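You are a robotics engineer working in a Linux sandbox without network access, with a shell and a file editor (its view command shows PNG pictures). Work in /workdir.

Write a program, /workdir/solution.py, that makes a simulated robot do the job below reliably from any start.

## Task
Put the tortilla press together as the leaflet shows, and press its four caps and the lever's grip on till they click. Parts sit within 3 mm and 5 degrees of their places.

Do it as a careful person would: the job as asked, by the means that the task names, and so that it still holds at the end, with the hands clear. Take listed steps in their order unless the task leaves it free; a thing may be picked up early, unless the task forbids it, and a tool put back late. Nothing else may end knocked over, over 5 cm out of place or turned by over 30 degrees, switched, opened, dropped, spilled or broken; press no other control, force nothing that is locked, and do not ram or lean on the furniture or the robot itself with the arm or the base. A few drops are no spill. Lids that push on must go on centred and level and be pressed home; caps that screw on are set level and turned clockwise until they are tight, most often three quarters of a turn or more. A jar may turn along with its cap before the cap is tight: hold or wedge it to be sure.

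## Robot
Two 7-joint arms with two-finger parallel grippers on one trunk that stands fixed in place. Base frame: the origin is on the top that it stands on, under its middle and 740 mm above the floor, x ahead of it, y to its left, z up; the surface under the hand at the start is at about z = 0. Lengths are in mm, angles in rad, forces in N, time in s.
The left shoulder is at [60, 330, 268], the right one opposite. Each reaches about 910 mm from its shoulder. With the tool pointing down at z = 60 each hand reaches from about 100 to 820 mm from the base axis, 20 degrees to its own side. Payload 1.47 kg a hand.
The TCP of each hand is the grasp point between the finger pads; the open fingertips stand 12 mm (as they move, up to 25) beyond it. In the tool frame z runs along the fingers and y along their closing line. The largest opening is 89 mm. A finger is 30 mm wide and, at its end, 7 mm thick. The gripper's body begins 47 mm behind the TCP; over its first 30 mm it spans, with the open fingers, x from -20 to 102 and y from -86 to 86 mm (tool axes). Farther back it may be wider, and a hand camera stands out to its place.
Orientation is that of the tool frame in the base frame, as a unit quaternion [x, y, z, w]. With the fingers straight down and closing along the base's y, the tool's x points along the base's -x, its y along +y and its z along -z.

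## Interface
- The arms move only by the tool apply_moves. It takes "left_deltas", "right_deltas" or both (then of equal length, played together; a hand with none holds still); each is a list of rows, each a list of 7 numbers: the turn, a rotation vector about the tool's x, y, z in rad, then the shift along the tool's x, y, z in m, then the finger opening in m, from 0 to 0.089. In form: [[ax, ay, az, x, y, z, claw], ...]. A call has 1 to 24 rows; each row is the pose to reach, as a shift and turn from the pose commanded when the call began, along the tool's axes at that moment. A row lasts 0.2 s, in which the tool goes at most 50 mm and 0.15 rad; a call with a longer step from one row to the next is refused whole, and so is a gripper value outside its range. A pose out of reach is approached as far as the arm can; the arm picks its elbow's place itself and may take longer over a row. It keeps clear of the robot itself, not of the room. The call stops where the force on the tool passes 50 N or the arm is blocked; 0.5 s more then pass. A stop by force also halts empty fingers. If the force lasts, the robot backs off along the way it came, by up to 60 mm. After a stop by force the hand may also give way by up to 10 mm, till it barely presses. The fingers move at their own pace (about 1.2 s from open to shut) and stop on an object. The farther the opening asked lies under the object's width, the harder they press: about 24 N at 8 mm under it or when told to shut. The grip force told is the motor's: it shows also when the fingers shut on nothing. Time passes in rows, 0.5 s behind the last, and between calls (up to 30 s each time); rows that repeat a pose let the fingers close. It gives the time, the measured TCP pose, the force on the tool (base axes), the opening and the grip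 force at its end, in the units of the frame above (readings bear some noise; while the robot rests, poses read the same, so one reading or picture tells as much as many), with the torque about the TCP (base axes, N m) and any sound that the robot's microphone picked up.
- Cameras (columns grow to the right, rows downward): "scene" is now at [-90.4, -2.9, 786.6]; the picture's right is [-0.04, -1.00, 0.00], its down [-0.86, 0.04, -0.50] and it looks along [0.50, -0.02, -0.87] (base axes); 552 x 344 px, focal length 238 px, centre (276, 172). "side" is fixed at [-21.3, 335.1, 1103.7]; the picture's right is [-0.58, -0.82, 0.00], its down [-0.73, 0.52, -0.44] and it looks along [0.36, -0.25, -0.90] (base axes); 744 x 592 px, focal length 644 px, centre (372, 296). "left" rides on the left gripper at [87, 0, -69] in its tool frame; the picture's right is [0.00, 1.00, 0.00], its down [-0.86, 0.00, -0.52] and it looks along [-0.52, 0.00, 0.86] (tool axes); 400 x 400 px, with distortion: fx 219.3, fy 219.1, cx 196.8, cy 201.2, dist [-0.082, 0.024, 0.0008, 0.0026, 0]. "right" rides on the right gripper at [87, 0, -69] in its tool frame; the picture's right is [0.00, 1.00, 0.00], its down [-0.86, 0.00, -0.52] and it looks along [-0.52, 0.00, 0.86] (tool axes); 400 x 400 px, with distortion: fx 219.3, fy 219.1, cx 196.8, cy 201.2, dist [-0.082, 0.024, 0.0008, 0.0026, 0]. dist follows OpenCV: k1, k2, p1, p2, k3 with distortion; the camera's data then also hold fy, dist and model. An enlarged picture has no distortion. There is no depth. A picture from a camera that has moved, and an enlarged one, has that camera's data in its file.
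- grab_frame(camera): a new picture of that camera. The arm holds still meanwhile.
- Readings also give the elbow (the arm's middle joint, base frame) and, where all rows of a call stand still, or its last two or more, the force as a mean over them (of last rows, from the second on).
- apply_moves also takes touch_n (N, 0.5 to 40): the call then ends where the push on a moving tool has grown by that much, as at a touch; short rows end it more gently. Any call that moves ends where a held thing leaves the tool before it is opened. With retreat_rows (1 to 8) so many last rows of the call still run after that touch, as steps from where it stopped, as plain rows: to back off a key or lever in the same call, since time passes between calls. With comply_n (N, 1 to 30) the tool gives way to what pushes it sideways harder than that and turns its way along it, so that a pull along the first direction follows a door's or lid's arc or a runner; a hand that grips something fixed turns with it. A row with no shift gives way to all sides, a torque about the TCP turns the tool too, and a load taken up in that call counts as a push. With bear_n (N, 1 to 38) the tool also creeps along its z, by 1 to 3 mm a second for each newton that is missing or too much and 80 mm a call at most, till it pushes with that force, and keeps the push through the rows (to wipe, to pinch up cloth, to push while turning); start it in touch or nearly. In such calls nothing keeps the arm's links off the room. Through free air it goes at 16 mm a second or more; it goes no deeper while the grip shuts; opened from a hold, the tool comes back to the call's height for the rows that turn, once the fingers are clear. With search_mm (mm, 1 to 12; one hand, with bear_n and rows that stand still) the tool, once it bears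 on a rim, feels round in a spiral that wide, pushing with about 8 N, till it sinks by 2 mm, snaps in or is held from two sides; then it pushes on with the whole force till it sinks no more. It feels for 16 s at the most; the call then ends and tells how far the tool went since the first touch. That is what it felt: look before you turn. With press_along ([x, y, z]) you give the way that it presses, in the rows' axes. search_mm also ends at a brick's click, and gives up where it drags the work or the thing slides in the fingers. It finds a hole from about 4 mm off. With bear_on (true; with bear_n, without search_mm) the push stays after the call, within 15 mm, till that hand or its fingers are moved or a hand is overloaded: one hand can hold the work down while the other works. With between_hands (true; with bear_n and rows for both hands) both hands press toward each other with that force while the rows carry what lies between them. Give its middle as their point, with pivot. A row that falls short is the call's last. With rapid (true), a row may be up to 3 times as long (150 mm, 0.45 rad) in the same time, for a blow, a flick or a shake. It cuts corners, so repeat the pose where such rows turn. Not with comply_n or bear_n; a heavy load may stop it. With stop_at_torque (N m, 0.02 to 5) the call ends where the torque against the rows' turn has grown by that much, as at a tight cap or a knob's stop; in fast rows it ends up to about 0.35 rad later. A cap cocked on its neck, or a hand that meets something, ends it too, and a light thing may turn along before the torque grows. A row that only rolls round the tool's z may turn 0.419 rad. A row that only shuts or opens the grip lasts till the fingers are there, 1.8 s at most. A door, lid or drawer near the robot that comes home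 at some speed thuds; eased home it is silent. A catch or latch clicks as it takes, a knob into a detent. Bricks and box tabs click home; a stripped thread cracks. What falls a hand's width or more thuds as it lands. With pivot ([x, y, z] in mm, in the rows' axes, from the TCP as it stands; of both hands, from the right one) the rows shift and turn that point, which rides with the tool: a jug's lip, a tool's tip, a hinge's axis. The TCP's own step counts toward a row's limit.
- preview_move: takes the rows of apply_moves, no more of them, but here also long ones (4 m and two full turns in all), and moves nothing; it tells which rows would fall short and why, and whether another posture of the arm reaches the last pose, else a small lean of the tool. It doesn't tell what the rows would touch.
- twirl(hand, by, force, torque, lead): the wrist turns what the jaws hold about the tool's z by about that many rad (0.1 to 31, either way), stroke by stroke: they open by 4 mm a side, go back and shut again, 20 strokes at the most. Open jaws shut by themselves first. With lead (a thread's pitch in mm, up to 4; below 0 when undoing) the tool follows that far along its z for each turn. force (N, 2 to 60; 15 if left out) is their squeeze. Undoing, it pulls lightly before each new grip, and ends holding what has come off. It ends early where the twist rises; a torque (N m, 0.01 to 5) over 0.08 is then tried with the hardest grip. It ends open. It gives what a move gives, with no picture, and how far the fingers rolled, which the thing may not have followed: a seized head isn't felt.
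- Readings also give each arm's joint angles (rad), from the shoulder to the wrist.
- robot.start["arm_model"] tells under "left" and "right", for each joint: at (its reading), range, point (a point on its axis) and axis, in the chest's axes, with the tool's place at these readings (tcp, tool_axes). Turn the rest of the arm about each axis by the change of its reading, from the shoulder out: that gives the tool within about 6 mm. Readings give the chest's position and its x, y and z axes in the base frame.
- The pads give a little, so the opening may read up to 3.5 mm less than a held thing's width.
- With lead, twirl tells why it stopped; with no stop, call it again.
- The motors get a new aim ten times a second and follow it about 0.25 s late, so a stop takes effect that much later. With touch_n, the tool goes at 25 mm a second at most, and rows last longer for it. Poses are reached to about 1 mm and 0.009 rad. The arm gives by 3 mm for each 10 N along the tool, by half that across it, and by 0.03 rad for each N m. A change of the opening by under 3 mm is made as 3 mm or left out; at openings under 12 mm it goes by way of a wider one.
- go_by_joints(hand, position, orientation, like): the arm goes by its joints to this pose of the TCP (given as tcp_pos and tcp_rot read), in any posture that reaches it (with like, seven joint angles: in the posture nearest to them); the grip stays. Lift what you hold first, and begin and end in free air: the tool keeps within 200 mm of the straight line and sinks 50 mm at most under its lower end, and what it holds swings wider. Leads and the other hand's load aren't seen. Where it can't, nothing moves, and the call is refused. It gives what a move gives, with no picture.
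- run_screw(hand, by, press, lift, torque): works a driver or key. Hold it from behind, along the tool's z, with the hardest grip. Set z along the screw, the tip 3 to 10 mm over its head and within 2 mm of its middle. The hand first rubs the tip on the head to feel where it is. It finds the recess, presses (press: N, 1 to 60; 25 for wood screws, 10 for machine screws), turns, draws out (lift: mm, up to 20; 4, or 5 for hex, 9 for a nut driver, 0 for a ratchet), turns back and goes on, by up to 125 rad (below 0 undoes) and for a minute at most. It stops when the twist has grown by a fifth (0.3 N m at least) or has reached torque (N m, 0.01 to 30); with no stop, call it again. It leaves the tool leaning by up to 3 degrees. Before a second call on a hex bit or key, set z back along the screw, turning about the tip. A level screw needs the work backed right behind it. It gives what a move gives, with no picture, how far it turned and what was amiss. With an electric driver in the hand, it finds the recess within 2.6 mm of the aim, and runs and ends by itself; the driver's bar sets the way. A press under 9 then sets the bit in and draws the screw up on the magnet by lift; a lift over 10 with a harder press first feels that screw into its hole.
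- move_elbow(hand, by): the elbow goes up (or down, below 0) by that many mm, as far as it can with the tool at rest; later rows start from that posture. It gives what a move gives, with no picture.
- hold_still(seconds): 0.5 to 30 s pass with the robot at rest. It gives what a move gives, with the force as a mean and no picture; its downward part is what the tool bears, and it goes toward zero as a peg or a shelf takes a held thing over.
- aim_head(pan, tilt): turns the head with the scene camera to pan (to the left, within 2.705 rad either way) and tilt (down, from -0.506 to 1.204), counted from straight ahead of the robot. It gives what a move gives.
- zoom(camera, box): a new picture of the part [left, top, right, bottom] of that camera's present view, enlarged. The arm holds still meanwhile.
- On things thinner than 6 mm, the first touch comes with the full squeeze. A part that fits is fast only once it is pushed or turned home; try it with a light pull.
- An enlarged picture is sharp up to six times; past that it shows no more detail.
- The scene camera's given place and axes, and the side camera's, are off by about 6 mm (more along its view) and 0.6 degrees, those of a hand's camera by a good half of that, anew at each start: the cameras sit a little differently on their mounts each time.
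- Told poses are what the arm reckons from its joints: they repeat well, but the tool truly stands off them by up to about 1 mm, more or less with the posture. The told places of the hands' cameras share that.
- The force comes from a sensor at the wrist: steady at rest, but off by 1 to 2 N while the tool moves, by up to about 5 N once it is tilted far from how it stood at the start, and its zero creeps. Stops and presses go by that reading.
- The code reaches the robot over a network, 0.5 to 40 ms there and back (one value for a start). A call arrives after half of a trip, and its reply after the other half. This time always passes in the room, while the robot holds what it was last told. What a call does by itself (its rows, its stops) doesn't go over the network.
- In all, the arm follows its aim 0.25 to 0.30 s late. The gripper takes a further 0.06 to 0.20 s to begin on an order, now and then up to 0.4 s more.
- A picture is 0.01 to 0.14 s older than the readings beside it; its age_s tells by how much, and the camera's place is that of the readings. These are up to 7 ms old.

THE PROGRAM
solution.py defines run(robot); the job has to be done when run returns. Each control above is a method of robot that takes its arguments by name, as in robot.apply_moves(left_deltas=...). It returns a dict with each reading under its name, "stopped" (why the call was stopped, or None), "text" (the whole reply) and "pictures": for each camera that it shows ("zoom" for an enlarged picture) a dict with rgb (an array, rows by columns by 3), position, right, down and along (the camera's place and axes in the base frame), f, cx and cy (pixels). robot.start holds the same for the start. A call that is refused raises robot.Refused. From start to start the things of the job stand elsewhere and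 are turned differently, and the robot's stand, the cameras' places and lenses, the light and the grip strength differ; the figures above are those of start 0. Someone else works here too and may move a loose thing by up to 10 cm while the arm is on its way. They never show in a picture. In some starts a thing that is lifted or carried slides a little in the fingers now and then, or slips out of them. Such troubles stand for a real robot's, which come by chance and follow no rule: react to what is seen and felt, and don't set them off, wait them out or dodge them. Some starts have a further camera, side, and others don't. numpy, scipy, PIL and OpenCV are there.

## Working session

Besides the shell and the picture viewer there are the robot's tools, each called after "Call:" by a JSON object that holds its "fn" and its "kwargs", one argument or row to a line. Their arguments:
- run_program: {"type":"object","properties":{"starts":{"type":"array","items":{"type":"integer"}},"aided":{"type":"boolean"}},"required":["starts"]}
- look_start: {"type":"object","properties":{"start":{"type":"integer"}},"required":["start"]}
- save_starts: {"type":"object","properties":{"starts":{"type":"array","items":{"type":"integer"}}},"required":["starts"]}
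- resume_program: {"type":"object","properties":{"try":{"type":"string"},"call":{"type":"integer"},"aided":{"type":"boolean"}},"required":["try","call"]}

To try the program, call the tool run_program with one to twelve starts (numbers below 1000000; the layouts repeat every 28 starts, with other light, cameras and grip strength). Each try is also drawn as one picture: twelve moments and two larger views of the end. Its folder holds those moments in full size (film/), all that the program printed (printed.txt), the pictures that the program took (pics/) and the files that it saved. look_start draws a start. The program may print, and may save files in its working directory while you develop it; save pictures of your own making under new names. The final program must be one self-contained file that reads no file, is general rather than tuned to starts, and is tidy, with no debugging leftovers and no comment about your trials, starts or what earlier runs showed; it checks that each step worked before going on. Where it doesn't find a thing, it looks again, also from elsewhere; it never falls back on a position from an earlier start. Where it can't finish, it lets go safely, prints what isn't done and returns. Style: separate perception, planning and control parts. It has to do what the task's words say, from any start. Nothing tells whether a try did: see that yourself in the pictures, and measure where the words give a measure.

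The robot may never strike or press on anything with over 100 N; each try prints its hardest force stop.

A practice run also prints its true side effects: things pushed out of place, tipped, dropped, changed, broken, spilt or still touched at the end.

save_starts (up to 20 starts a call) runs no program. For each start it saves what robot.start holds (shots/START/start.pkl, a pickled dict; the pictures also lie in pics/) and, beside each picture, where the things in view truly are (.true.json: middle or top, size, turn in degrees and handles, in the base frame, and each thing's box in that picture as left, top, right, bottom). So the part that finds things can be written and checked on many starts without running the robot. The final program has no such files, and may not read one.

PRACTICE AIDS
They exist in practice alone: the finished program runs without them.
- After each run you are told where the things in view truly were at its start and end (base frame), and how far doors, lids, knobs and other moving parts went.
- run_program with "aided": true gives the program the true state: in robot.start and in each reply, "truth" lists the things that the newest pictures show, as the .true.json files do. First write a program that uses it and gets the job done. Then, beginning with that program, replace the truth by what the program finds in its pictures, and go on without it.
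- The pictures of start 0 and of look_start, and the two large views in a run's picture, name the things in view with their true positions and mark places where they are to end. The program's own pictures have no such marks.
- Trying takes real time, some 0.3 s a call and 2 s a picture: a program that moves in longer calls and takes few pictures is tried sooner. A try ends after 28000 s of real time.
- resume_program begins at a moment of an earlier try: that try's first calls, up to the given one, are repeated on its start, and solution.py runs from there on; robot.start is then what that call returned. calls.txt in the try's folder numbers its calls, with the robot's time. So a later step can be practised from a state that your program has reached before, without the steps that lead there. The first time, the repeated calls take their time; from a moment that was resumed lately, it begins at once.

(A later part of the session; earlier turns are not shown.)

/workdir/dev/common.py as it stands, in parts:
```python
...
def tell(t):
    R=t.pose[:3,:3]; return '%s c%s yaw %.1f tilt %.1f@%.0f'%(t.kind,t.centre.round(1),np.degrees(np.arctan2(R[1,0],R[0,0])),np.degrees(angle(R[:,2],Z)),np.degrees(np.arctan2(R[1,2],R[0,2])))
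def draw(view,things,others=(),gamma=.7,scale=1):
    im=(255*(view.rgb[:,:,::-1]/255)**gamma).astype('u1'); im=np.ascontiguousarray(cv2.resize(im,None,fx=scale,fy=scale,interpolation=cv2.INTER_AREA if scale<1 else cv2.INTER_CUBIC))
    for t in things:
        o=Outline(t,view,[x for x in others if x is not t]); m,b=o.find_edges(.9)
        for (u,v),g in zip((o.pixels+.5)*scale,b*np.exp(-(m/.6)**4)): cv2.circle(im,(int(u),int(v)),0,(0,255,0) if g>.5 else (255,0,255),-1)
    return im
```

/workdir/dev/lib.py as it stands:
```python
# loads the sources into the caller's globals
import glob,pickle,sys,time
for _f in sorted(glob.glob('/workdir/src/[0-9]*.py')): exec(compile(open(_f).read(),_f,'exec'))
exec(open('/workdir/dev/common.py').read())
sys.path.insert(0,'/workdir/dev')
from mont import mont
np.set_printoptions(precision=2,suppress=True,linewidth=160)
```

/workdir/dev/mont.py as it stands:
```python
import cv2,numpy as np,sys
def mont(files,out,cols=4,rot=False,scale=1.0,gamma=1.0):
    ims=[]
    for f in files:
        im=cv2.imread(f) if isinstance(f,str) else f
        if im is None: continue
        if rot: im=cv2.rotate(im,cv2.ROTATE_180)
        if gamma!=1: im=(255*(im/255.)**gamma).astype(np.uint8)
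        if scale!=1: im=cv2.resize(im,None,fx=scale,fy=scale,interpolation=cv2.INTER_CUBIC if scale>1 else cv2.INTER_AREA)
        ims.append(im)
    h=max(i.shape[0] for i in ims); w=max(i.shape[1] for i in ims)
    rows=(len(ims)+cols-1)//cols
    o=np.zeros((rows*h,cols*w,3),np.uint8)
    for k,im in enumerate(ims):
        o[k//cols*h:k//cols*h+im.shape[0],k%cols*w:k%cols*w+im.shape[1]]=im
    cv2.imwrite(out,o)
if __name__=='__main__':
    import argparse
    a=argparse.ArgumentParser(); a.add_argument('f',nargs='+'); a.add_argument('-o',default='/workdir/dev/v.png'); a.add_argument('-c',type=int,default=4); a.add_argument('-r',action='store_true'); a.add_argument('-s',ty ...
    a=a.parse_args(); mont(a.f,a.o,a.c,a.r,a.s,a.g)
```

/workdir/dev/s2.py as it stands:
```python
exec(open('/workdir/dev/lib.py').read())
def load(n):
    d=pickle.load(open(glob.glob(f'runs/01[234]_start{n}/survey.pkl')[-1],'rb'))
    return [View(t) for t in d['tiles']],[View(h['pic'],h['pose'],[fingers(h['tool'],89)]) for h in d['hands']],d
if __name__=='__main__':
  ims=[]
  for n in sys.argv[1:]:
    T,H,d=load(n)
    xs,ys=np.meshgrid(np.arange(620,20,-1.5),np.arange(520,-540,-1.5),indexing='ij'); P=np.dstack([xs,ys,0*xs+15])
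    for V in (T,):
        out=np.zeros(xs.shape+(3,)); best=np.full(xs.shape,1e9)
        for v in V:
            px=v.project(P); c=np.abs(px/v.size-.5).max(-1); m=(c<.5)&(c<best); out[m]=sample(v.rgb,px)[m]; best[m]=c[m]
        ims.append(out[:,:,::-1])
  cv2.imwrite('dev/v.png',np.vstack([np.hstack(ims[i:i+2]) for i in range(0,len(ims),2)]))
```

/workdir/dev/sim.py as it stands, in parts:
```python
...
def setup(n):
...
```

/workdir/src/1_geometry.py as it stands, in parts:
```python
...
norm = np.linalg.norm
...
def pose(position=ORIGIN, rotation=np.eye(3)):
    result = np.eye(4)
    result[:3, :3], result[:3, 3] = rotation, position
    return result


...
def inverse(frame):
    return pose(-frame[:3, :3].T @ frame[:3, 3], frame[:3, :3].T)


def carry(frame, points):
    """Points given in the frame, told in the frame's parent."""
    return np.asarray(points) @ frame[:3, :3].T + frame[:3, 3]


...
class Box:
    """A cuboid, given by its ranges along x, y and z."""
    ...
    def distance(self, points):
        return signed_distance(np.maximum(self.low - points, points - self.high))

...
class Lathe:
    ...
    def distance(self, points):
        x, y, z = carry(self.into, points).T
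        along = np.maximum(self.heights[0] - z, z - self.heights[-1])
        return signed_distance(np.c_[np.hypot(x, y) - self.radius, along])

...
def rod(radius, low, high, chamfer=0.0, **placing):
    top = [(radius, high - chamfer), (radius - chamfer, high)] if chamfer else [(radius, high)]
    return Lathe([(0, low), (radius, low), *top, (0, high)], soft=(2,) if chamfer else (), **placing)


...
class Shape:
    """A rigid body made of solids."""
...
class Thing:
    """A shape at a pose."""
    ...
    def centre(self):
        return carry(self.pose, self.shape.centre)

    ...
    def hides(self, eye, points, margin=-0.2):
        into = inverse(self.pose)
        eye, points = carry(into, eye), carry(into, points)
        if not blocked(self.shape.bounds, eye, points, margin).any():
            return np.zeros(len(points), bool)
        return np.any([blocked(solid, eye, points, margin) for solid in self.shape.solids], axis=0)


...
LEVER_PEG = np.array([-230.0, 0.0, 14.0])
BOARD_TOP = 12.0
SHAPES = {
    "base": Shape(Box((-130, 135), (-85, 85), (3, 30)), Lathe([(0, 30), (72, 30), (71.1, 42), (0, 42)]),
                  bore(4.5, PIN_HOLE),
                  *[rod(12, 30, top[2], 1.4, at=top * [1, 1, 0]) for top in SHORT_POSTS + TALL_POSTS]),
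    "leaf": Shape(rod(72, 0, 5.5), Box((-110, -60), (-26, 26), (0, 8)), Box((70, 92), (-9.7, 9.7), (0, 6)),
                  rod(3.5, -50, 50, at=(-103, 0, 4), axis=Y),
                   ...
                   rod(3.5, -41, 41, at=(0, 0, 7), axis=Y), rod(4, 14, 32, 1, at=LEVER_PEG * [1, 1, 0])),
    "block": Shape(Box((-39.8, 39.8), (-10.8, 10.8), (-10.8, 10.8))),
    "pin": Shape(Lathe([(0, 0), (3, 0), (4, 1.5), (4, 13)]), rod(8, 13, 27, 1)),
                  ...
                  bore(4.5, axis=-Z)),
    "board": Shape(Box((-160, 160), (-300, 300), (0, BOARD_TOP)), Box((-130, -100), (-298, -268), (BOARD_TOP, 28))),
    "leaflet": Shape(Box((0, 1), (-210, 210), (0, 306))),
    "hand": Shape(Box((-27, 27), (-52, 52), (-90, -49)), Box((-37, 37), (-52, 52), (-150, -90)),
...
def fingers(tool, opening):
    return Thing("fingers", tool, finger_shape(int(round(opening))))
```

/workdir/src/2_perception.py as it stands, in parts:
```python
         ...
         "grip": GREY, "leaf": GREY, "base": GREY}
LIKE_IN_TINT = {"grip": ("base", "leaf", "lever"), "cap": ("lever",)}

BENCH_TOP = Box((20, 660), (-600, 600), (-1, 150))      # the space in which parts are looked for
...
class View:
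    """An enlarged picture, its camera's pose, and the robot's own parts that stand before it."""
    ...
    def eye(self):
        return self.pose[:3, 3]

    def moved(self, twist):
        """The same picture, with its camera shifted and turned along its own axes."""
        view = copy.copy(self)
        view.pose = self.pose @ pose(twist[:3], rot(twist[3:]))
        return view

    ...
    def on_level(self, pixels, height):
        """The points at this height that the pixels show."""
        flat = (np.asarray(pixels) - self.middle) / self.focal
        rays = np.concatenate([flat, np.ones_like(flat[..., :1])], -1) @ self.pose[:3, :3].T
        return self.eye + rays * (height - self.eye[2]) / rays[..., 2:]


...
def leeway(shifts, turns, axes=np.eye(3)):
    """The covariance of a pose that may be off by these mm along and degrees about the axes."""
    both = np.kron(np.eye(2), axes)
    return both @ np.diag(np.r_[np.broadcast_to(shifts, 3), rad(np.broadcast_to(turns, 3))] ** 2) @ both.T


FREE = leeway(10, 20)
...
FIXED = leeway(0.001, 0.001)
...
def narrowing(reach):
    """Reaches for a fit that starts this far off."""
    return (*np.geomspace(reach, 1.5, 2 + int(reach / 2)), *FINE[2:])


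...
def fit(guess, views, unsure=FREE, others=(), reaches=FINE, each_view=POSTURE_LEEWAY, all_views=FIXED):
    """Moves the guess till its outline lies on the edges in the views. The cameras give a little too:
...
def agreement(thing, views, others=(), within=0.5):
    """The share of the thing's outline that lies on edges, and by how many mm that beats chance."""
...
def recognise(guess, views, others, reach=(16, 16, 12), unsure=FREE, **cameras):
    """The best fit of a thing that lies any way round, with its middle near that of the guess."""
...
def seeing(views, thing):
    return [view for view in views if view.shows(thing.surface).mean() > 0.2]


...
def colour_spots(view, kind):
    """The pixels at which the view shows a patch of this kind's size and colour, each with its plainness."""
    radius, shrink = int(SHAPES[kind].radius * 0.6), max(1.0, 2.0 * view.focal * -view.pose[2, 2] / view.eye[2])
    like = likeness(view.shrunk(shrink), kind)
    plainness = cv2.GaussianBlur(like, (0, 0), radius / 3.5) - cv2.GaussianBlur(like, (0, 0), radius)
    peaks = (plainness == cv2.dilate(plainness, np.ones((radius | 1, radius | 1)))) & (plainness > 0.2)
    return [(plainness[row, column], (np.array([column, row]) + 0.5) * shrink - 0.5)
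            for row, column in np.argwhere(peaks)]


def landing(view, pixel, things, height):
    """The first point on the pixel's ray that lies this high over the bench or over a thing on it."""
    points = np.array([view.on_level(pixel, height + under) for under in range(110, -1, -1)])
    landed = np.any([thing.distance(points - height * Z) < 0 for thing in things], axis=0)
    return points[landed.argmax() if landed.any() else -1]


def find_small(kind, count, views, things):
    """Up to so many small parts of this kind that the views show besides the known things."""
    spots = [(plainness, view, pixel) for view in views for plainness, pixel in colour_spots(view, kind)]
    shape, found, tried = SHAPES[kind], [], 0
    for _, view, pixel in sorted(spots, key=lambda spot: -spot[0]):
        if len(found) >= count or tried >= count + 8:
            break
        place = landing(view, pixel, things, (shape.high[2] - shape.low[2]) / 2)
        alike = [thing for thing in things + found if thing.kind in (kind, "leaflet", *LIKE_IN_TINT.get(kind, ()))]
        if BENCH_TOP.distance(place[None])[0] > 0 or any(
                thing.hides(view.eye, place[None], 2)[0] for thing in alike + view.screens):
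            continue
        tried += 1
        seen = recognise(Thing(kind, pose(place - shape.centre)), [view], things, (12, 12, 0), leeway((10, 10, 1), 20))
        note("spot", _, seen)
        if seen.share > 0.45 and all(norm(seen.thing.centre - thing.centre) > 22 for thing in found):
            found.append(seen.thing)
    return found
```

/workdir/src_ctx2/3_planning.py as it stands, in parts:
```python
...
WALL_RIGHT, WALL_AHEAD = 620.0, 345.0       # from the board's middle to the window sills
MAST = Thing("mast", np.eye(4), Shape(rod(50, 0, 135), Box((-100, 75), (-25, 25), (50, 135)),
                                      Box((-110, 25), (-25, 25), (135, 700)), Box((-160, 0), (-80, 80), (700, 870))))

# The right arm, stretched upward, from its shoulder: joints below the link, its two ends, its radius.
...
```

```bash
cd /workdir; ls runs/010_start8/*.jpg | sed 's/.*\///' | tr '\n' ' '; cat > /tmp/q.py <<'E'
exec(open('/workdir/dev/lib.py').read())
def V(k,run='010_start8'):
    d=pickle.load(open(f'runs/{run}/v{k:03d}.pkl','rb')); return View(d['pic'],d['pose'],[fingers(d['tool'],d['opening'])])
ims=[]
for ks,kind,c in (((43,44),'lever',[369,-170,36]),((13,14),'leaf',[383,268,31])):
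    vs=[V(k) for k in ks]; f=fit(Thing(kind,pose(np.array(c)-SHAPES[kind].centre)),vs,FREE,(),narrowing(4)); print(tell(f.thing),f.share,vs[0].rgb.shape)
    ims.append(np.hstack([draw(v,[f.thing],scale=800/v.rgb.shape[0]) for v in f.views]))
cv2.imwrite('dev/v.png',np.vstack(ims))
E
python /tmp/q.py
```

```text
fit001_v6_calibrate.jpg fit002_v8_examine.jpg fit003_v9_before_pick.jpg fit004_v10_hold.jpg fit005_v10_anchor.jpg fit006_v12_confirm.jpg fit007_v12_confirm.jpg fit008_v14_examine.jpg fit009_v15_before_pick.jpg fit010_v16_hold.jpg fit011_v16_anchor.jpg fit012_v18_confirm.jpg fit013_v18_confirm.jpg fit014_v20_examine.jpg fit015_v21_before_pick.jpg fit016_v22_hold.jpg fit017_v22_anchor.jpg fit018_v24_confirm.jpg fit019_v24_confirm.jpg fit020_v26_examine.jpg fit021_v27_before_pick.jpg fit022_v28_hold.jpg fit023_v28_anchor.jpg fit024_v30_confirm.jpg fit025_v30_confirm.jpg fit026_v32_examine.jpg fit027_v33_before_pick.jpg fit028_v34_hold.jpg fit029_v34_anchor.jpg fit030_v36_confirm.jpg fit031_v36_confirm.jpg fit032_v42_calibrate.jpg fit033_v44_examine.jpg fit034_v45_before_pick.jpg fit035_v46_hold.jpg fit036_v46_anchor.jpg fit037_v48_confirm.jpg fit038_v48_confirm.jpg fit039_v50_examine.jpg fit040_v51_before_pick.jpg fit041_v52_hold.jpg fit042_v52_anchor.jpg fit043_v54_confirm.jpg fit044_v54_confirm.jpg fit045_v56_examine.jpg fit046_v57_before_pick.jpg lever c[ 369.8 -169.    36. ] yaw 0.2 tilt 0.9@-81 0.5285669432191226 (400, 400, 3)
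leaf c[383.5 270.   29.5] yaw -0.1 tilt 0.5@-136 0.532509486506521 (400, 400, 3)
```

View /workdir/dev/v.png

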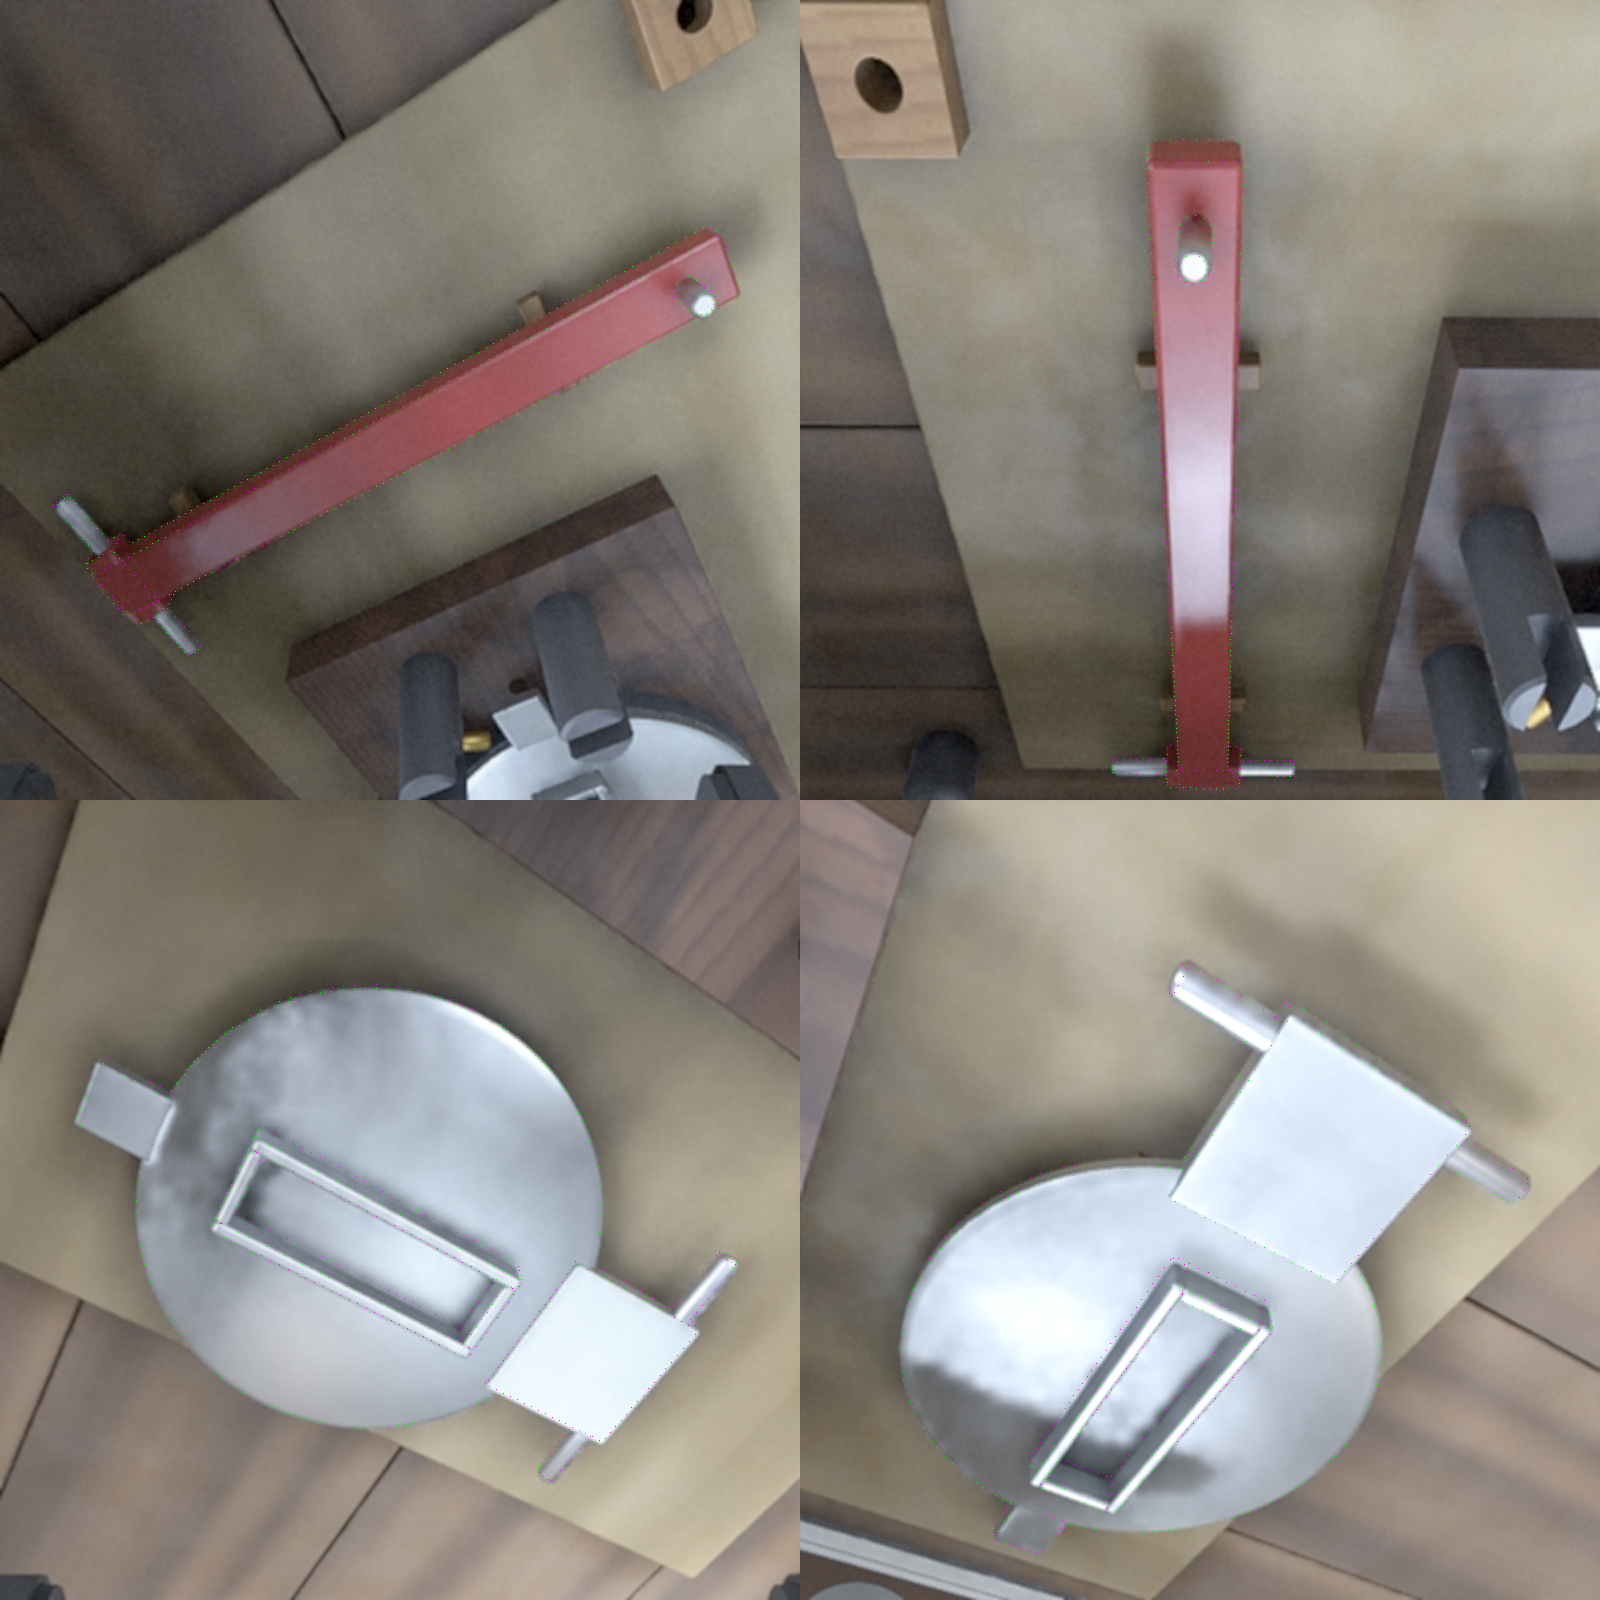

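```bash
cd /workdir; cat > dev/s5.py <<'E'
exec(open('/workdir/dev/s2.py').read().split("if __name__")[0]); 
exec(open('/workdir/dev/sim.py').read().split("if __name__")[0])
cv2.setNumThreads(1)
def V(k,run='010_start8'):
    d=pickle.load(open(f'runs/{run}/v{k:03d}.pkl','rb')); return View(d['pic'],d['pose'],[fingers(d['tool'],d['opening'])])
kind=sys.argv[1]
def lever(w=10.8,lo=.3,hi=13.7,x0=-245,x1=9,hx=7,hw=16.4,ar=3.5,al=41,pr=4,pt=32):
    return Shape(Box((x0,x1),(-w,w),(lo,hi)),Box((-hx,hx),(-hw,hw),(lo,hi)),rod(ar,-al,al,at=(0,0,7),axis=Y),rod(pr,14,pt,1,at=LEVER_PEG*[1,1,0]))
def leaf(r=72,lo=0,t=5.5,t0=-110,t1=-60,tw=26,th=8,n1=92,nw=9.7,nh=6,ar=3.5,al=50,iy=12.2,oy=15.8,ix=41.2,ox=45,ph=18):
    return Shape(rod(r,lo,t),Box((t0,t1),(-tw,tw),(lo,th)),Box((70,n1),(-nw,nw),(lo,nh)),rod(ar,-al,al,at=(-103,0,4),axis=Y),*[Box((-ox,ox),(iy*s,oy*s),(6,ph)) for s in(-1,1)],*[Box((ix*s,ox*s),(-iy,iy),(6,ph)) for s in(-1,1)])
make=globals()[kind]; import inspect; P={k:v.default for k,v in inspect.signature(make).parameters.items()}
sets=[]; mid=SHAPES[kind].centre
ks,c={'lever':((43,44,45),[369,-170,36]),'leaf':((13,14,15),[383,268,31])}[kind]
sets.append(([V(k) for k in ks],pose(np.array(c)-mid)))
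for n in (28,39,56,34,37,44,47,53):
    T,H,d=load(n); t=[x for x in setup(n%28).bench.loose if x.kind==kind][0]; th,off,fix=pickle.load(open(f'dev/big{n}.pkl','rb'))
    sets.append((seeing([v.moved(off) for v in T],t),t.pose))
U=leeway((5,5,.2),(.1,.1,2))
for it in range(3):
    fits=[fit(Thing(kind,p,make(**P)),vs,U,(),narrowing(3),each_view=leeway(.5,.06) if i==0 else FIXED) for i,(vs,p) in enumerate(sets)]
    print([round(f.share,2) for f in fits])
    def sc(P): 
        sh=make(**P); return sum(agreement(Thing(kind,f.thing.pose,sh),f.views)[1]*(3 if i==0 else 1) for i,f in enumerate(fits))
    for k in P:
        P[k]=max([round(P[k]+d,2) for d in (0,-.9,-.6,-.3,-.15,.15,.3,.6,.9)],key=lambda v:sc(dict(P,**{k:v})))
    print(P)
if kind=='lever':
    f=fits[0]; v=f.views[1]; print(carry(inverse(f.thing.pose),v.on_level(np.array([[338,367],[459,367],[338,388],[459,388],[360,700],[445,700],[360,711]])/2,20)))
E
export OMP_NUM_THREADS=1 OPENBLAS_NUM_THREADS=1
(python dev/s5.py lever > /tmp/a.txt 2>&1 &  python dev/s5.py leaf > /tmp/b.txt 2>&1; wait; cat /tmp/a.txt /tmp/b.txt)
```

```text
[np.float64(0.54), np.float64(0.61), np.float64(0.54), np.float64(0.63), np.float64(0.63), np.float64(0.46), np.float64(0.57), np.float64(0.55), np.float64(0.56)]
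{'w': 10.65, 'lo': 0.6, 'hi': 12.8, 'x0': -244.7, 'x1': 8.85, 'hx': 6.7, 'hw': 16.1, 'ar': 3.5, 'al': 41.15, 'pr': 4, 'pt': 31.1}
[np.float64(0.59), np.float64(0.73), np.float64(0.63), np.float64(0.74), np.float64(0.77), np.float64(0.43), np.float64(0.67), np.float64(0.71), np.float64(0.7)]
{'w': 10.65, 'lo': 0.75, 'hi': 12.8, 'x0': -244.7, 'x1': 8.85, 'hx': 6.7, 'hw': 16.1, 'ar': 3.5, 'al': 41.0, 'pr': 3.85, 'pt': 30.95}
[np.float64(0.58), np.float64(0.73), np.float64(0.61), np.float64(0.75), np.float64(0.77), np.float64(0.44), np.float64(0.67), np.float64(0.72), np.float64(0.7)]
{'w': 10.65, 'lo': 0.75, 'hi': 12.8, 'x0': -244.7, 'x1': 8.85, 'hx': 6.7, 'hw': 16.1, 'ar': 3.5, 'al': 41.0, 'pr': 3.85, 'pt': 30.8}
[[-188.15  -17.02    0.  ]
 [-188.29   17.48   -0.01]
 [-181.66  -17.45    0.  ]
 [-181.8    17.77   -0.  ]
 [ -39.02  -17.63    0.08]
 [ -39.2    18.24    0.07]
 [ -31.61  -17.98    0.08]]
[np.float64(0.53), np.float64(0.43), np.float64(0.53), np.float64(0.44), np.float64(0.42), np.float64(0.46), np.float64(0.44), np.float64(0.48), np.float64(0.47)]
{'r': 71.85, 'lo': 0.9, 't': 5.2, 't0': -110, 't1': -60.3, 'tw': 26.3, 'th': 8, 'n1': 92.6, 'nw': 9.85, 'nh': 6, 'ar': 3.65, 'al': 50.3, 'iy': 12.05, 'oy': 15.65, 'ix': 41.35, 'ox': 44.4, 'ph': 18}
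[np.float64(0.57), np.float64(0.51), np.float64(0.55), np.float64(0.52), np.float64(0.49), np.float64(0.47), np.float64(0.51), np.float64(0.51), np.float64(0.53)]
{'r': 71.7, 'lo': 1.8, 't': 5.2, 't0': -109.85, 't1': -60.3, 'tw': 26.3, 'th': 8.15, 'n1': 92.3, 'nw': 9.85, 'nh': 6, 'ar': 3.65, 'al': 50.45, 'iy': 12.2, 'oy': 15.5, 'ix': 41.35, 'ox': 44.4, 'ph': 17.4}
[np.float64(0.61), np.float64(0.54), np.float64(0.56), np.float64(0.56), np.float64(0.53), np.float64(0.52), np.float64(0.52), np.float64(0.53), np.float64(0.55)]
{'r': 71.55, 'lo': 2.7, 't': 5.2, 't0': -109.85, 't1': -60.3, 'tw': 26.3, 'th': 8.15, 'n1': 92.15, 'nw': 9.85, 'nh': 6, 'ar': 3.5, 'al': 50.45, 'iy': 12.5, 'oy': 15.35, 'ix': 41.2, 'ox': 44.25, 'ph': 17.1}
```

```bash
cd /workdir; python - <<'E'
p='src/1_geometry.py'; s=open(p).read()
i=s.index('    "leaf": Shape('); j=s.index('    "block": Shape(')
s=s[:i]+'''    "leaf": Shape(rod(71.8, 1, 5.3), Box((-109.9, -60.2), (-26.2, 26.2), (0, 8)), Box((70, 92.2), (-9.8, 9.8), (1, 6)),
                  rod(3.5, -50.3, 50.3, at=(-103, 0, 4), axis=Y),
                  *[Box((-44.5, 44.5), (12.3 * side, 15.6 * side), (5.3, 17.6)) for side in (-1, 1)],
                  *[Box((41.3 * side, 44.5 * side), (-12.3, 12.3), (5.3, 17.6)) for side in (-1, 1)]),
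    "lever": Shape(Box((-244.7, 8.8), (-10.65, 10.65), (0.7, 13)), Box((-6.7, 6.7), (-16.1, 16.1), (0.7, 13)),
                   rod(3.5, -41, 41, at=(0, 0, 7), axis=Y), rod(3.9, 13, 31.5, 1, at=LEVER_PEG * [1, 1, 0])),
'''+s[j:]
a='''    "board": Shape(Box((-160, 160), (-300, 300), (0, BOARD_TOP)), Box((-130, -100), (-298, -268), (BOARD_TOP, 28))),
'''
assert a in s
s=s.replace(a,'''    "board": Shape(Box((-160, 160), (-300, 300), (0, BOARD_TOP)), Box((-130, -100), (-298, -268), (BOARD_TOP, 28)),
                   *[Box((x - 3.5, x + 3.5), (-230, -194), (BOARD_TOP, 20)) for x in (-50, 100)]),
''')
open(p,'w').write(s)
E
cat > dev/s6.py <<'E'
exec(open('/workdir/dev/s2.py').read().split("if __name__")[0]); 
exec(open('/workdir/dev/sim.py').read().split("if __name__")[0])
cv2.setNumThreads(1)
LOGS=[]
def note(w,pl,f): LOGS.append((pl,f))
for n in map(int,sys.argv[2:]):
    T,H,d=load(n); b=setup(n%28).bench; th,off,fix=pickle.load(open(f'dev/big{n}.pkl','rb')); t0=time.time()
    V=[v.moved(off) for v in T] if sys.argv[1]=='T' else H
    if not V: continue
    things=[Thing(k,p) for k,p in th[:3]]+[t for t in b.loose if t.kind in('leaf','lever')]+[MAST]; out=[]
    for kind,c in (('cap',4),('pin',1),('block',1),('grip',1)):
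        LOGS.clear(); got=find_small(kind,c,V,things); things+=got; tr=[t for t in b.loose if t.kind==kind]
        out.append(kind+' '+' '.join('%.2f/%.2f/%s'%(pl,f.share,(lambda e:'%.0f'%e if e<25 else 'X%s'%f.thing.centre[:2].round().astype(int))(min(norm(f.thing.centre-t.centre) for t in tr))) for pl,f in LOGS)+(' MISS' if len(got)<c else ''))
    print(n,' | '.join(out),'%.0fs'%(time.time()-t0))
E
export OMP_NUM_THREADS=1 OPENBLAS_NUM_THREADS=1
(python dev/s6.py T 28 39 56 30 34 37 40 > /tmp/a.txt 2>&1 &  python dev/s6.py T 42 43 44 45 47 53 55 > /tmp/b.txt 2>&1; wait; cat /tmp/a.txt /tmp/b.txt)
```

```text
28 cap 0.73/0.00/18 0.72/0.00/18 0.68/0.00/21 0.65/0.00/20 0.65/0.00/22 0.65/0.00/22 0.24/0.00/X[ 214 -296] 0.23/0.00/X[553 182] 0.23/0.00/X[540 183] MISS | pin 0.39/0.00/16 MISS | block 0.55/0.00/X[ 270 -365] 0.55/0.00/25 MISS | grip 0.70/0.00/16 0.51/0.00/X[320 560] 0.50/0.00/X[335 165] 0.49/0.00/X[533 134] 0.48/0.00/X[ 388 -118] 0.47/0.00/X[44 -4] 0.47/0.00/X[ 44 -23] 0.47/0.00/X[334 237] 0.46/0.00/X[ 286 -101] MISS 7s
39 cap 0.73/0.00/19 0.72/0.00/20 0.71/0.00/22 0.71/0.00/18 0.68/0.00/22 0.45/0.00/X[ 114 -105] MISS | pin 0.67/0.00/18 0.67/0.00/19 MISS | block 0.60/0.00/14 0.54/0.00/20 MISS | grip 0.66/0.00/15 0.60/0.00/16 0.50/0.00/X[469  30] 0.49/0.00/X[329  10] 0.47/0.00/X[42 -4] 0.47/0.00/X[ 42 -25] 0.45/0.00/X[215 139] 0.43/0.00/X[467 410] 0.43/0.00/X[ 262 -206] MISS 7s
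56 cap 0.73/0.00/18 0.72/0.00/19 0.69/0.00/20 0.67/0.00/21 0.66/0.00/20 0.65/0.00/22 0.26/0.00/X[ 213 -298] 0.23/0.00/X[553 183] 0.23/0.00/X[540 183] MISS | pin 0.46/0.00/16 MISS | block 0.56/0.00/X[ 278 -362] 0.55/0.00/23 MISS | grip 0.70/0.00/17 0.51/0.00/X[ 388 -117] 0.49/0.00/X[316 563] 0.49/0.00/X[532 136] 0.47/0.00/X[44 -5] 0.47/0.00/X[ 44 -24] 0.45/0.00/X[277 208] 0.45/0.00/X[344 155] 0.44/0.00/X[ 286 -100] MISS 7s
30 cap 0.72/0.00/17 0.72/0.00/19 0.71/0.00/19 0.70/0.00/19 0.69/0.00/17 0.68/0.00/19 0.42/0.00/X[ 164 -244] 0.37/0.00/X[ 166 -245] 0.22/0.00/X[250 123] 0.22/0.00/X[ 280 -602] 0.21/0.00/X[ 594 -605] 0.21/0.00/X[ 291 -518] MISS | pin 0.65/0.00/14 0.25/0.00/X[ 612 -604] MISS | block 0.56/0.00/15 0.54/0.00/16 MISS | grip 0.63/0.00/16 0.60/0.00/X[335 203] 0.47/0.00/X[474 128] 0.47/0.00/X[ 43 -22] 0.47/0.00/X[227 244] 0.46/0.00/X[227 256] 0.43/0.00/X[465 502] 0.41/0.00/X[471 225] 0.37/0.00/X[335 198] MISS 8s
34 cap 0.72/0.00/17 0.72/0.00/19 0.67/0.00/X[ 116 -255] 0.67/0.00/22 0.63/0.00/22 0.63/0.00/21 0.50/0.00/11 0.29/0.00/X[ 215 -347] 0.22/0.00/X[555 127] 0.21/0.00/X[557 213] MISS | pin 0.66/0.00/15 MISS | block 0.52/0.00/16 0.51/0.00/23 MISS | grip 0.57/0.00/14 0.50/0.00/X[535  83] 0.48/0.00/X[44 -1] 0.48/0.00/X[ 44 -22] 0.45/0.00/X[530 245] 0.45/0.00/X[354 205] 0.42/0.00/X[360 207] 0.41/0.00/X[354 205] 0.40/0.00/X[ 391 -112] MISS 8s
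37 cap 0.68/0.00/19 0.68/0.00/20 0.67/0.00/20 0.65/0.00/18 0.25/0.00/X[ 354 -541] MISS | pin 0.66/0.00/18 0.25/0.00/X[ 586 -596] MISS | block 0.58/0.00/19 MISS | grip 0.66/0.00/17 0.59/0.00/18 0.50/0.00/X[525  40] 0.47/0.00/X[ 43 -26] 0.47/0.00/X[43 -5] 0.45/0.00/X[271 174] 0.45/0.00/X[271 173] 0.44/0.00/X[  69 -296] 0.42/0.00/X[528 414] MISS 6s
40 cap 0.73/0.00/16 0.73/0.00/17 0.72/0.00/17 0.72/0.00/16 0.72/0.00/19 0.71/0.00/18 0.70/0.00/17 0.33/0.00/X[ 214 -197] 0.21/0.00/X[ 216 -197] MISS | pin 0.66/0.00/22 0.64/0.00/22 MISS | block 0.60/0.00/X[ 295 -270] 0.52/0.00/20 0.52/0.00/X[ 288 -255] MISS | grip 0.69/0.00/17 0.50/0.00/X[ 486 -599] 0.48/0.00/X[43 -1] 0.48/0.00/X[ 43 -22] 0.47/0.00/X[536 110] 0.46/0.00/X[279 302] 0.45/0.00/X[531 485] 0.44/0.00/X[356 252] 0.42/0.00/X[322 280] MISS 8s
42 cap 0.73/0.00/19 0.73/0.00/19 0.72/0.00/21 0.72/0.00/18 0.72/0.00/20 0.70/0.00/16 0.68/0.00/21 0.31/0.00/X[ 214 -200] 0.22/0.00/X[547 229] 0.21/0.00/X[535 228] MISS | pin 0.67/0.00/19 0.65/0.00/17 0.64/0.00/17 MISS | block 0.54/0.00/15 0.34/0.00/X[ 455 -254] MISS | grip 0.72/0.00/15 0.69/0.00/15 0.68/0.00/15 0.60/0.00/X[340 264] 0.50/0.00/X[387  98] 0.49/0.00/X[526 181] 0.48/0.00/X[526 181] 0.48/0.00/X[ 44 -25] 0.48/0.00/X[44 -5] MISS 8s
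43 cap 0.73/0.00/18 0.73/0.00/19 0.72/0.00/18 0.70/0.00/20 0.69/0.00/20 0.69/0.00/19 0.69/0.00/22 0.36/0.00/X[275 123] 0.34/0.00/X[275 124] 0.31/0.00/X[546 -98] 0.29/0.00/X[647   8] 0.28/0.00/X[275 115] MISS | pin 0.66/0.00/17 0.66/0.00/17 MISS | block 0.32/0.00/22 0.27/0.00/X[ 387 -258] MISS | grip 0.54/0.00/X[312 117] 0.50/0.00/X[339 211] 0.50/0.00/X[312 117] 0.49/0.00/16 0.48/0.00/X[403 218] 0.47/0.00/X[43 -4] 0.47/0.00/X[ 43 -23] 0.47/0.00/X[527 130] 0.46/0.00/X[278 255] MISS 8s
44 cap 0.73/0.00/17 0.73/0.00/18 0.72/0.00/18 0.70/0.00/20 0.70/0.00/21 0.67/0.00/17 0.25/0.00/X[ 217 -297] 0.23/0.00/X[545 128] 0.21/0.00/X[533 128] MISS | pin 0.65/0.00/18 0.62/0.00/17 MISS | block 0.55/0.00/16 0.54/0.00/24 MISS | grip 0.69/0.00/15 0.69/0.00/15 0.56/0.00/X[306  73] 0.52/0.00/X[326 560] 0.48/0.00/X[43 -5] 0.47/0.00/X[ 43 -25] 0.46/0.00/X[525  83] 0.45/0.00/X[336 158] 0.45/0.00/X[270 210] MISS 7s
45 cap 0.72/0.00/18 0.71/0.00/18 0.71/0.00/19 0.70/0.00/18 0.27/0.00/19 0.27/0.00/X[ 165 -188] 0.21/0.00/X[485 233] MISS | pin 0.65/0.00/17 MISS | block 0.56/0.00/14 MISS | grip 0.70/0.00/16 0.67/0.00/15 0.61/0.00/17 0.56/0.00/X[305 258] 0.47/0.00/X[ 43 -23] 0.47/0.00/X[ 423 -595] 0.47/0.00/X[43 -3] 0.47/0.00/X[477 178] 0.46/0.00/X[476 176] MISS 6s
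47 cap 0.71/0.00/16 0.71/0.00/16 0.69/0.00/21 0.68/0.00/21 0.67/0.00/21 0.61/0.00/17 0.34/0.00/X[547 215] 0.29/0.00/X[529 220] 0.28/0.00/X[547 126] 0.27/0.00/X[533 128] 0.26/0.00/X[ 216 -298] 0.24/0.00/X[546 126] MISS | pin 0.63/0.00/17 MISS | block 0.56/0.00/16 MISS | grip 0.68/0.00/18 0.51/0.00/X[422 563] 0.50/0.00/X[525  83] 0.48/0.00/X[43 -3] 0.48/0.00/X[ 43 -22] 0.45/0.00/X[277 208] 0.44/0.00/X[515 453] 0.43/0.00/X[523 101] 0.43/0.00/X[350 153] MISS 7s
53 cap 0.73/0.00/19 0.69/0.00/22 0.68/0.00/16 0.68/0.00/22 0.66/0.00/X[ 144 -265] 0.45/0.00/X[ 215 -299] 0.35/0.00/12 0.22/0.00/X[557 121] 0.21/0.00/X[544 121] MISS | pin 0.62/0.00/19 0.61/0.00/19 MISS | block 0.57/0.00/20 MISS | grip 0.69/0.00/17 0.50/0.00/X[312 560] 0.50/0.00/X[537  75] 0.48/0.00/X[315  10] 0.48/0.00/X[43 -4] 0.47/0.00/X[ 42 -22] 0.47/0.00/X[309  69] 0.46/0.00/X[315 -81] 0.46/0.00/X[277 205] MISS 7s
55 cap 0.71/0.00/19 0.71/0.00/19 0.70/0.00/20 0.69/0.00/20 0.69/0.00/20 0.68/0.00/22 0.63/0.00/16 0.57/0.00/12 0.42/0.00/X[561 119] 0.36/0.00/X[ 524 -258] 0.35/0.00/X[631 -52] 0.29/0.00/X[543 122] MISS | pin 0.63/0.00/16 MISS | block 0.55/0.00/17 0.46/0.00/X[ 332 -402] MISS | grip 0.68/0.00/21 0.50/0.00/X[536  -5] 0.48/0.00/X[ 43 -22] 0.48/0.00/X[43 -3] 0.47/0.00/X[315 564] 0.45/0.00/X[277 207] 0.44/0.00/X[349 153] 0.44/0.00/X[535 371] 0.43/0.00/X[277 205] MISS 8s
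```

```bash
cd /workdir; python - <<'E'
p='src/2_perception.py'; s=open(p).read()
def rep(a,b):
    global s
    assert a in s,a
    s=s.replace(a,b)
rep('''thing.hides(view.eye, place[None], 2)[0] for thing in alike + view.screens):''','''thing.hides(view.eye, view.on_level([pixel], 0), 3)[0] for thing in alike + view.screens):''')
rep('''LIKE_IN_TINT = {"grip": ("base", "leaf", "lever"), "cap": ("lever",)}''','''LIKE_IN_TINT = {"grip": ("base", "leaf", "lever", "mast"), "cap": ("lever",)}''')
open(p,'w').write(s)
p='src/3_planning.py'; s=open(p).read()
rep('''MAST = Thing("mast", np.eye(4), Shape(rod(50, 0, 135), Box((-100, 75), (-25, 25), (50, 135)),
                                      Box((-110, 25), (-25, 25), (135, 700)), Box((-160, 0), (-80, 80), (700, 870))))
''','''MAST_FOOT = Thing("mast", np.eye(4), Shape(rod(50, 0, 135), Box((-100, 75), (-25, 25), (50, 135))))
MAST = Thing("mast", np.eye(4), Shape(*MAST_FOOT.shape.solids, Box((-110, 25), (-25, 25), (135, 700)),
                                      Box((-160, 0), (-80, 80), (700, 870))))
''')
open(p,'w').write(s)
E
sed -i 's/\[MAST\]/[MAST_FOOT]/' dev/s6.py
export OMP_NUM_THREADS=1 OPENBLAS_NUM_THREADS=1
(python dev/s6.py T 28 39 56 30 34 37 40 > /tmp/a.txt 2>&1 &  python dev/s6.py T 42 43 44 45 47 53 55 > /tmp/b.txt 2>&1; wait; cat /tmp/a.txt /tmp/b.txt)
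```

```text
28 cap 0.73/0.72/2 0.72/0.88/2 0.65/0.60/2 0.65/0.52/5 | pin 0.39/0.38/13 MISS | block 0.55/0.73/25 | grip 0.70/0.83/2 3s
39 cap 0.73/0.54/3 0.72/0.86/8 0.71/0.85/8 0.68/0.50/3 | pin 0.67/0.69/3 | block 0.60/0.96/5 | grip 0.66/0.61/2 3s
56 cap 0.73/0.73/2 0.72/0.60/2 0.66/0.61/1 0.65/0.61/1 | pin 0.46/0.38/12 MISS | block 0.56/0.72/13 | grip 0.70/0.82/2 3s
30 cap 0.72/0.66/0 0.72/0.81/8 0.69/0.61/1 0.68/0.51/1 | pin 0.65/0.40/6 0.25/0.03/X[ 641 -609] MISS | block 0.56/0.85/1 | grip 0.63/0.83/2 3s
34 cap 0.72/0.52/1 0.72/0.56/1 0.63/0.57/1 0.63/0.52/1 | pin 0.66/0.51/2 | block 0.52/0.93/1 | grip 0.57/0.78/4 3s
37 cap 0.68/0.77/3 0.68/0.68/3 0.67/0.71/2 0.65/0.53/2 | pin 0.66/0.69/2 | block 0.58/0.77/11 | grip 0.66/0.69/4 3s
40 cap 0.73/0.47/2 0.73/0.85/1 0.72/0.87/1 0.72/0.59/1 | pin 0.66/0.39/8 0.64/0.42/9 MISS | block 0.60/0.63/20 | grip 0.69/0.64/3 3s
42 cap 0.73/0.84/2 0.73/0.87/9 0.72/0.90/3 0.70/0.66/1 | pin 0.67/0.70/3 | block 0.54/0.83/2 | grip 0.72/0.46/3 3s
43 cap 0.73/0.79/1 0.72/0.49/3 0.70/0.60/1 0.69/0.57/1 | pin 0.66/0.62/3 | block 0.32/0.74/3 | grip 0.49/0.83/3 3s
44 cap 0.73/0.90/1 0.73/0.60/8 0.72/0.48/2 0.70/0.73/2 | pin 0.65/0.51/3 | block 0.55/0.63/2 | grip 0.69/0.69/2 3s
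45 cap 0.72/0.52/7 0.71/0.69/3 0.70/0.68/1 0.27/0.31/19 0.27/0.35/X[ 177 -176] MISS | pin 0.65/0.64/1 | block 0.56/0.83/3 | grip 0.70/0.40/1 0.67/0.72/4 4s
47 cap 0.71/0.65/1 0.69/0.60/1 0.68/0.61/1 0.67/0.55/1 | pin 0.63/0.62/1 | block 0.56/0.85/1 | grip 0.68/0.68/3 3s
53 cap 0.73/0.90/1 0.69/0.73/2 0.68/0.38/1 0.68/0.51/1 0.45/0.37/X[ 219 -284] MISS | pin 0.62/0.60/1 | block 0.57/0.81/1 | grip 0.69/0.79/1 3s
55 cap 0.71/0.85/8 0.71/0.85/0 0.69/0.66/2 0.68/0.49/1 | pin 0.63/0.58/1 | block 0.55/0.76/1 | grip 0.68/0.65/14 3s
```

```bash
cd /workdir; python - <<'E'
p='src/2_perception.py'; s=open(p).read()
def rep(a,b):
    global s
    assert a in s,a
    s=s.replace(a,b)
i=s.index('def find_small(')
s=s[:i]+'''def find_small(kind, count, views, things, doubted=()):
    """Up to so many small parts of this kind that the views show besides the known things.
    Spots near the doubted places are tried last."""
    shape, spots, found = SHAPES[kind], [], []
    for view in views:
        for plainness, pixel in colour_spots(view, kind):
            place = landing(view, pixel, things, (shape.high[2] - shape.low[2]) / 2)
            spots.append((plainness - 0.3 * sum(norm(place - old) < 25 for old in doubted), view, pixel, place))
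    for _, view, pixel, place in sorted(spots, key=lambda spot: -spot[0]):
        alike = [thing for thing in things + found if thing.kind in (kind, "leaflet", *LIKE_IN_TINT.get(kind, ()))]
        if len(found) >= count or BENCH_TOP.distance(place[None])[0] > 0 or any(
                thing.hides(view.eye, view.on_level([pixel], 0), 3)[0] for thing in alike + view.screens):
            continue
        seen = recognise(Thing(kind, pose(place - shape.centre)), [view], things, np.array([0.7, 0.7, 0]) * shape.radius,
                         leeway((10, 10, 1), 20))
        note("spot", _, seen)
        if seen.share > 0.33 and all(norm(seen.thing.centre - thing.centre) > 22 for thing in found):
            found.append(seen.thing)
    return found
'''
rep('(plainness > 0.2)','(plainness > 0.28)')
rep('"cap": ("lever",)','"cap": ("lever", "stands")')
open(p,'w').write(s)
p='src/1_geometry.py'; s=open(p).read()
rep('''(0, BOARD_TOP)), Box((-130, -100), (-298, -268), (BOARD_TOP, 28)),
                   *[Box((x - 3.5''','''(0, BOARD_TOP))),
    "stands": Shape(Box((-130, -100), (-298, -268), (BOARD_TOP, 28)),
                    *[Box((x - 3.5''')
open(p,'w').write(s)
E
sed -i "s/+\[MAST_FOOT\]/+[MAST_FOOT,Thing('stands',th[0][1])]/" dev/s6.py
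export OMP_NUM_THREADS=1 OPENBLAS_NUM_THREADS=1
(python dev/s6.py H 56 30 34 37 40 42 > /tmp/a.txt 2>&1 &  python dev/s6.py H 43 44 45 47 53 55 > /tmp/b.txt 2>&1; wait; cat /tmp/a.txt /tmp/b.txt)
```

```text
56 cap 0.71/0.63/5 0.71/0.46/6 0.70/0.43/6 0.66/0.45/6 | pin 0.66/0.54/9 | block 0.55/0.69/5 | grip 0.73/0.76/6 4s
30 cap 0.73/0.61/1 0.72/0.80/2 0.71/0.39/3 0.69/0.63/7 | pin 0.62/0.42/8 | block 0.58/0.78/1 | grip 0.66/0.70/2 4s
34 cap 0.71/0.45/4 0.71/0.47/3 0.71/0.34/4 0.71/0.43/5 | pin 0.64/0.39/6 | block 0.56/0.67/4 | grip 0.64/0.71/3 4s
37 cap 0.71/0.65/7 0.70/0.75/7 0.70/0.48/8 0.69/0.46/5 | pin 0.72/0.43/6 | block 0.56/0.53/10 | grip 0.66/0.55/5 4s
40 cap 0.73/0.81/7 0.73/0.69/6 0.72/0.47/6 0.70/0.77/4 | pin 0.55/0.30/8 MISS | block 0.59/0.78/1 | grip 0.69/0.42/4 4s
42 cap 0.72/0.65/2 0.72/0.60/7 0.72/0.81/4 0.65/0.52/5 | pin 0.67/0.59/3 | block 0.55/0.70/1 | grip 0.71/0.64/3 4s
43 cap 0.73/0.47/3 0.72/0.49/4 0.72/0.42/3 0.72/0.62/3 | pin 0.70/0.49/4 | block 0.57/0.60/9 | grip 0.69/0.75/6 4s
44 cap 0.73/0.62/8 0.73/0.75/5 0.72/0.74/5 0.71/0.63/5 | pin 0.65/0.54/5 | block 0.58/0.62/5 | grip 0.73/0.51/4 3s
45 cap 0.72/0.82/5 0.71/0.50/5 0.71/0.81/6 0.70/0.70/10 | pin 0.57/0.55/8 | block 0.59/0.58/6 | grip 0.69/0.67/6 3s
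47 cap 0.73/0.50/6 0.72/0.43/2 0.71/0.53/4 0.70/0.53/3 | pin 0.65/0.47/4 | block 0.52/0.63/3 | grip 0.71/0.49/3 3s
53 cap 0.72/0.94/2 0.72/0.42/4 0.71/0.68/4 0.71/0.51/4 | pin 0.72/0.52/5 | block 0.54/0.62/5 | grip 0.73/0.44/6 4s
55 cap 0.72/0.53/3 0.72/0.71/4 0.72/0.65/8 0.71/0.75/4 | pin 0.63/0.50/4 | block 0.61/0.87/2 | grip 0.69/0.63/4 4s
```

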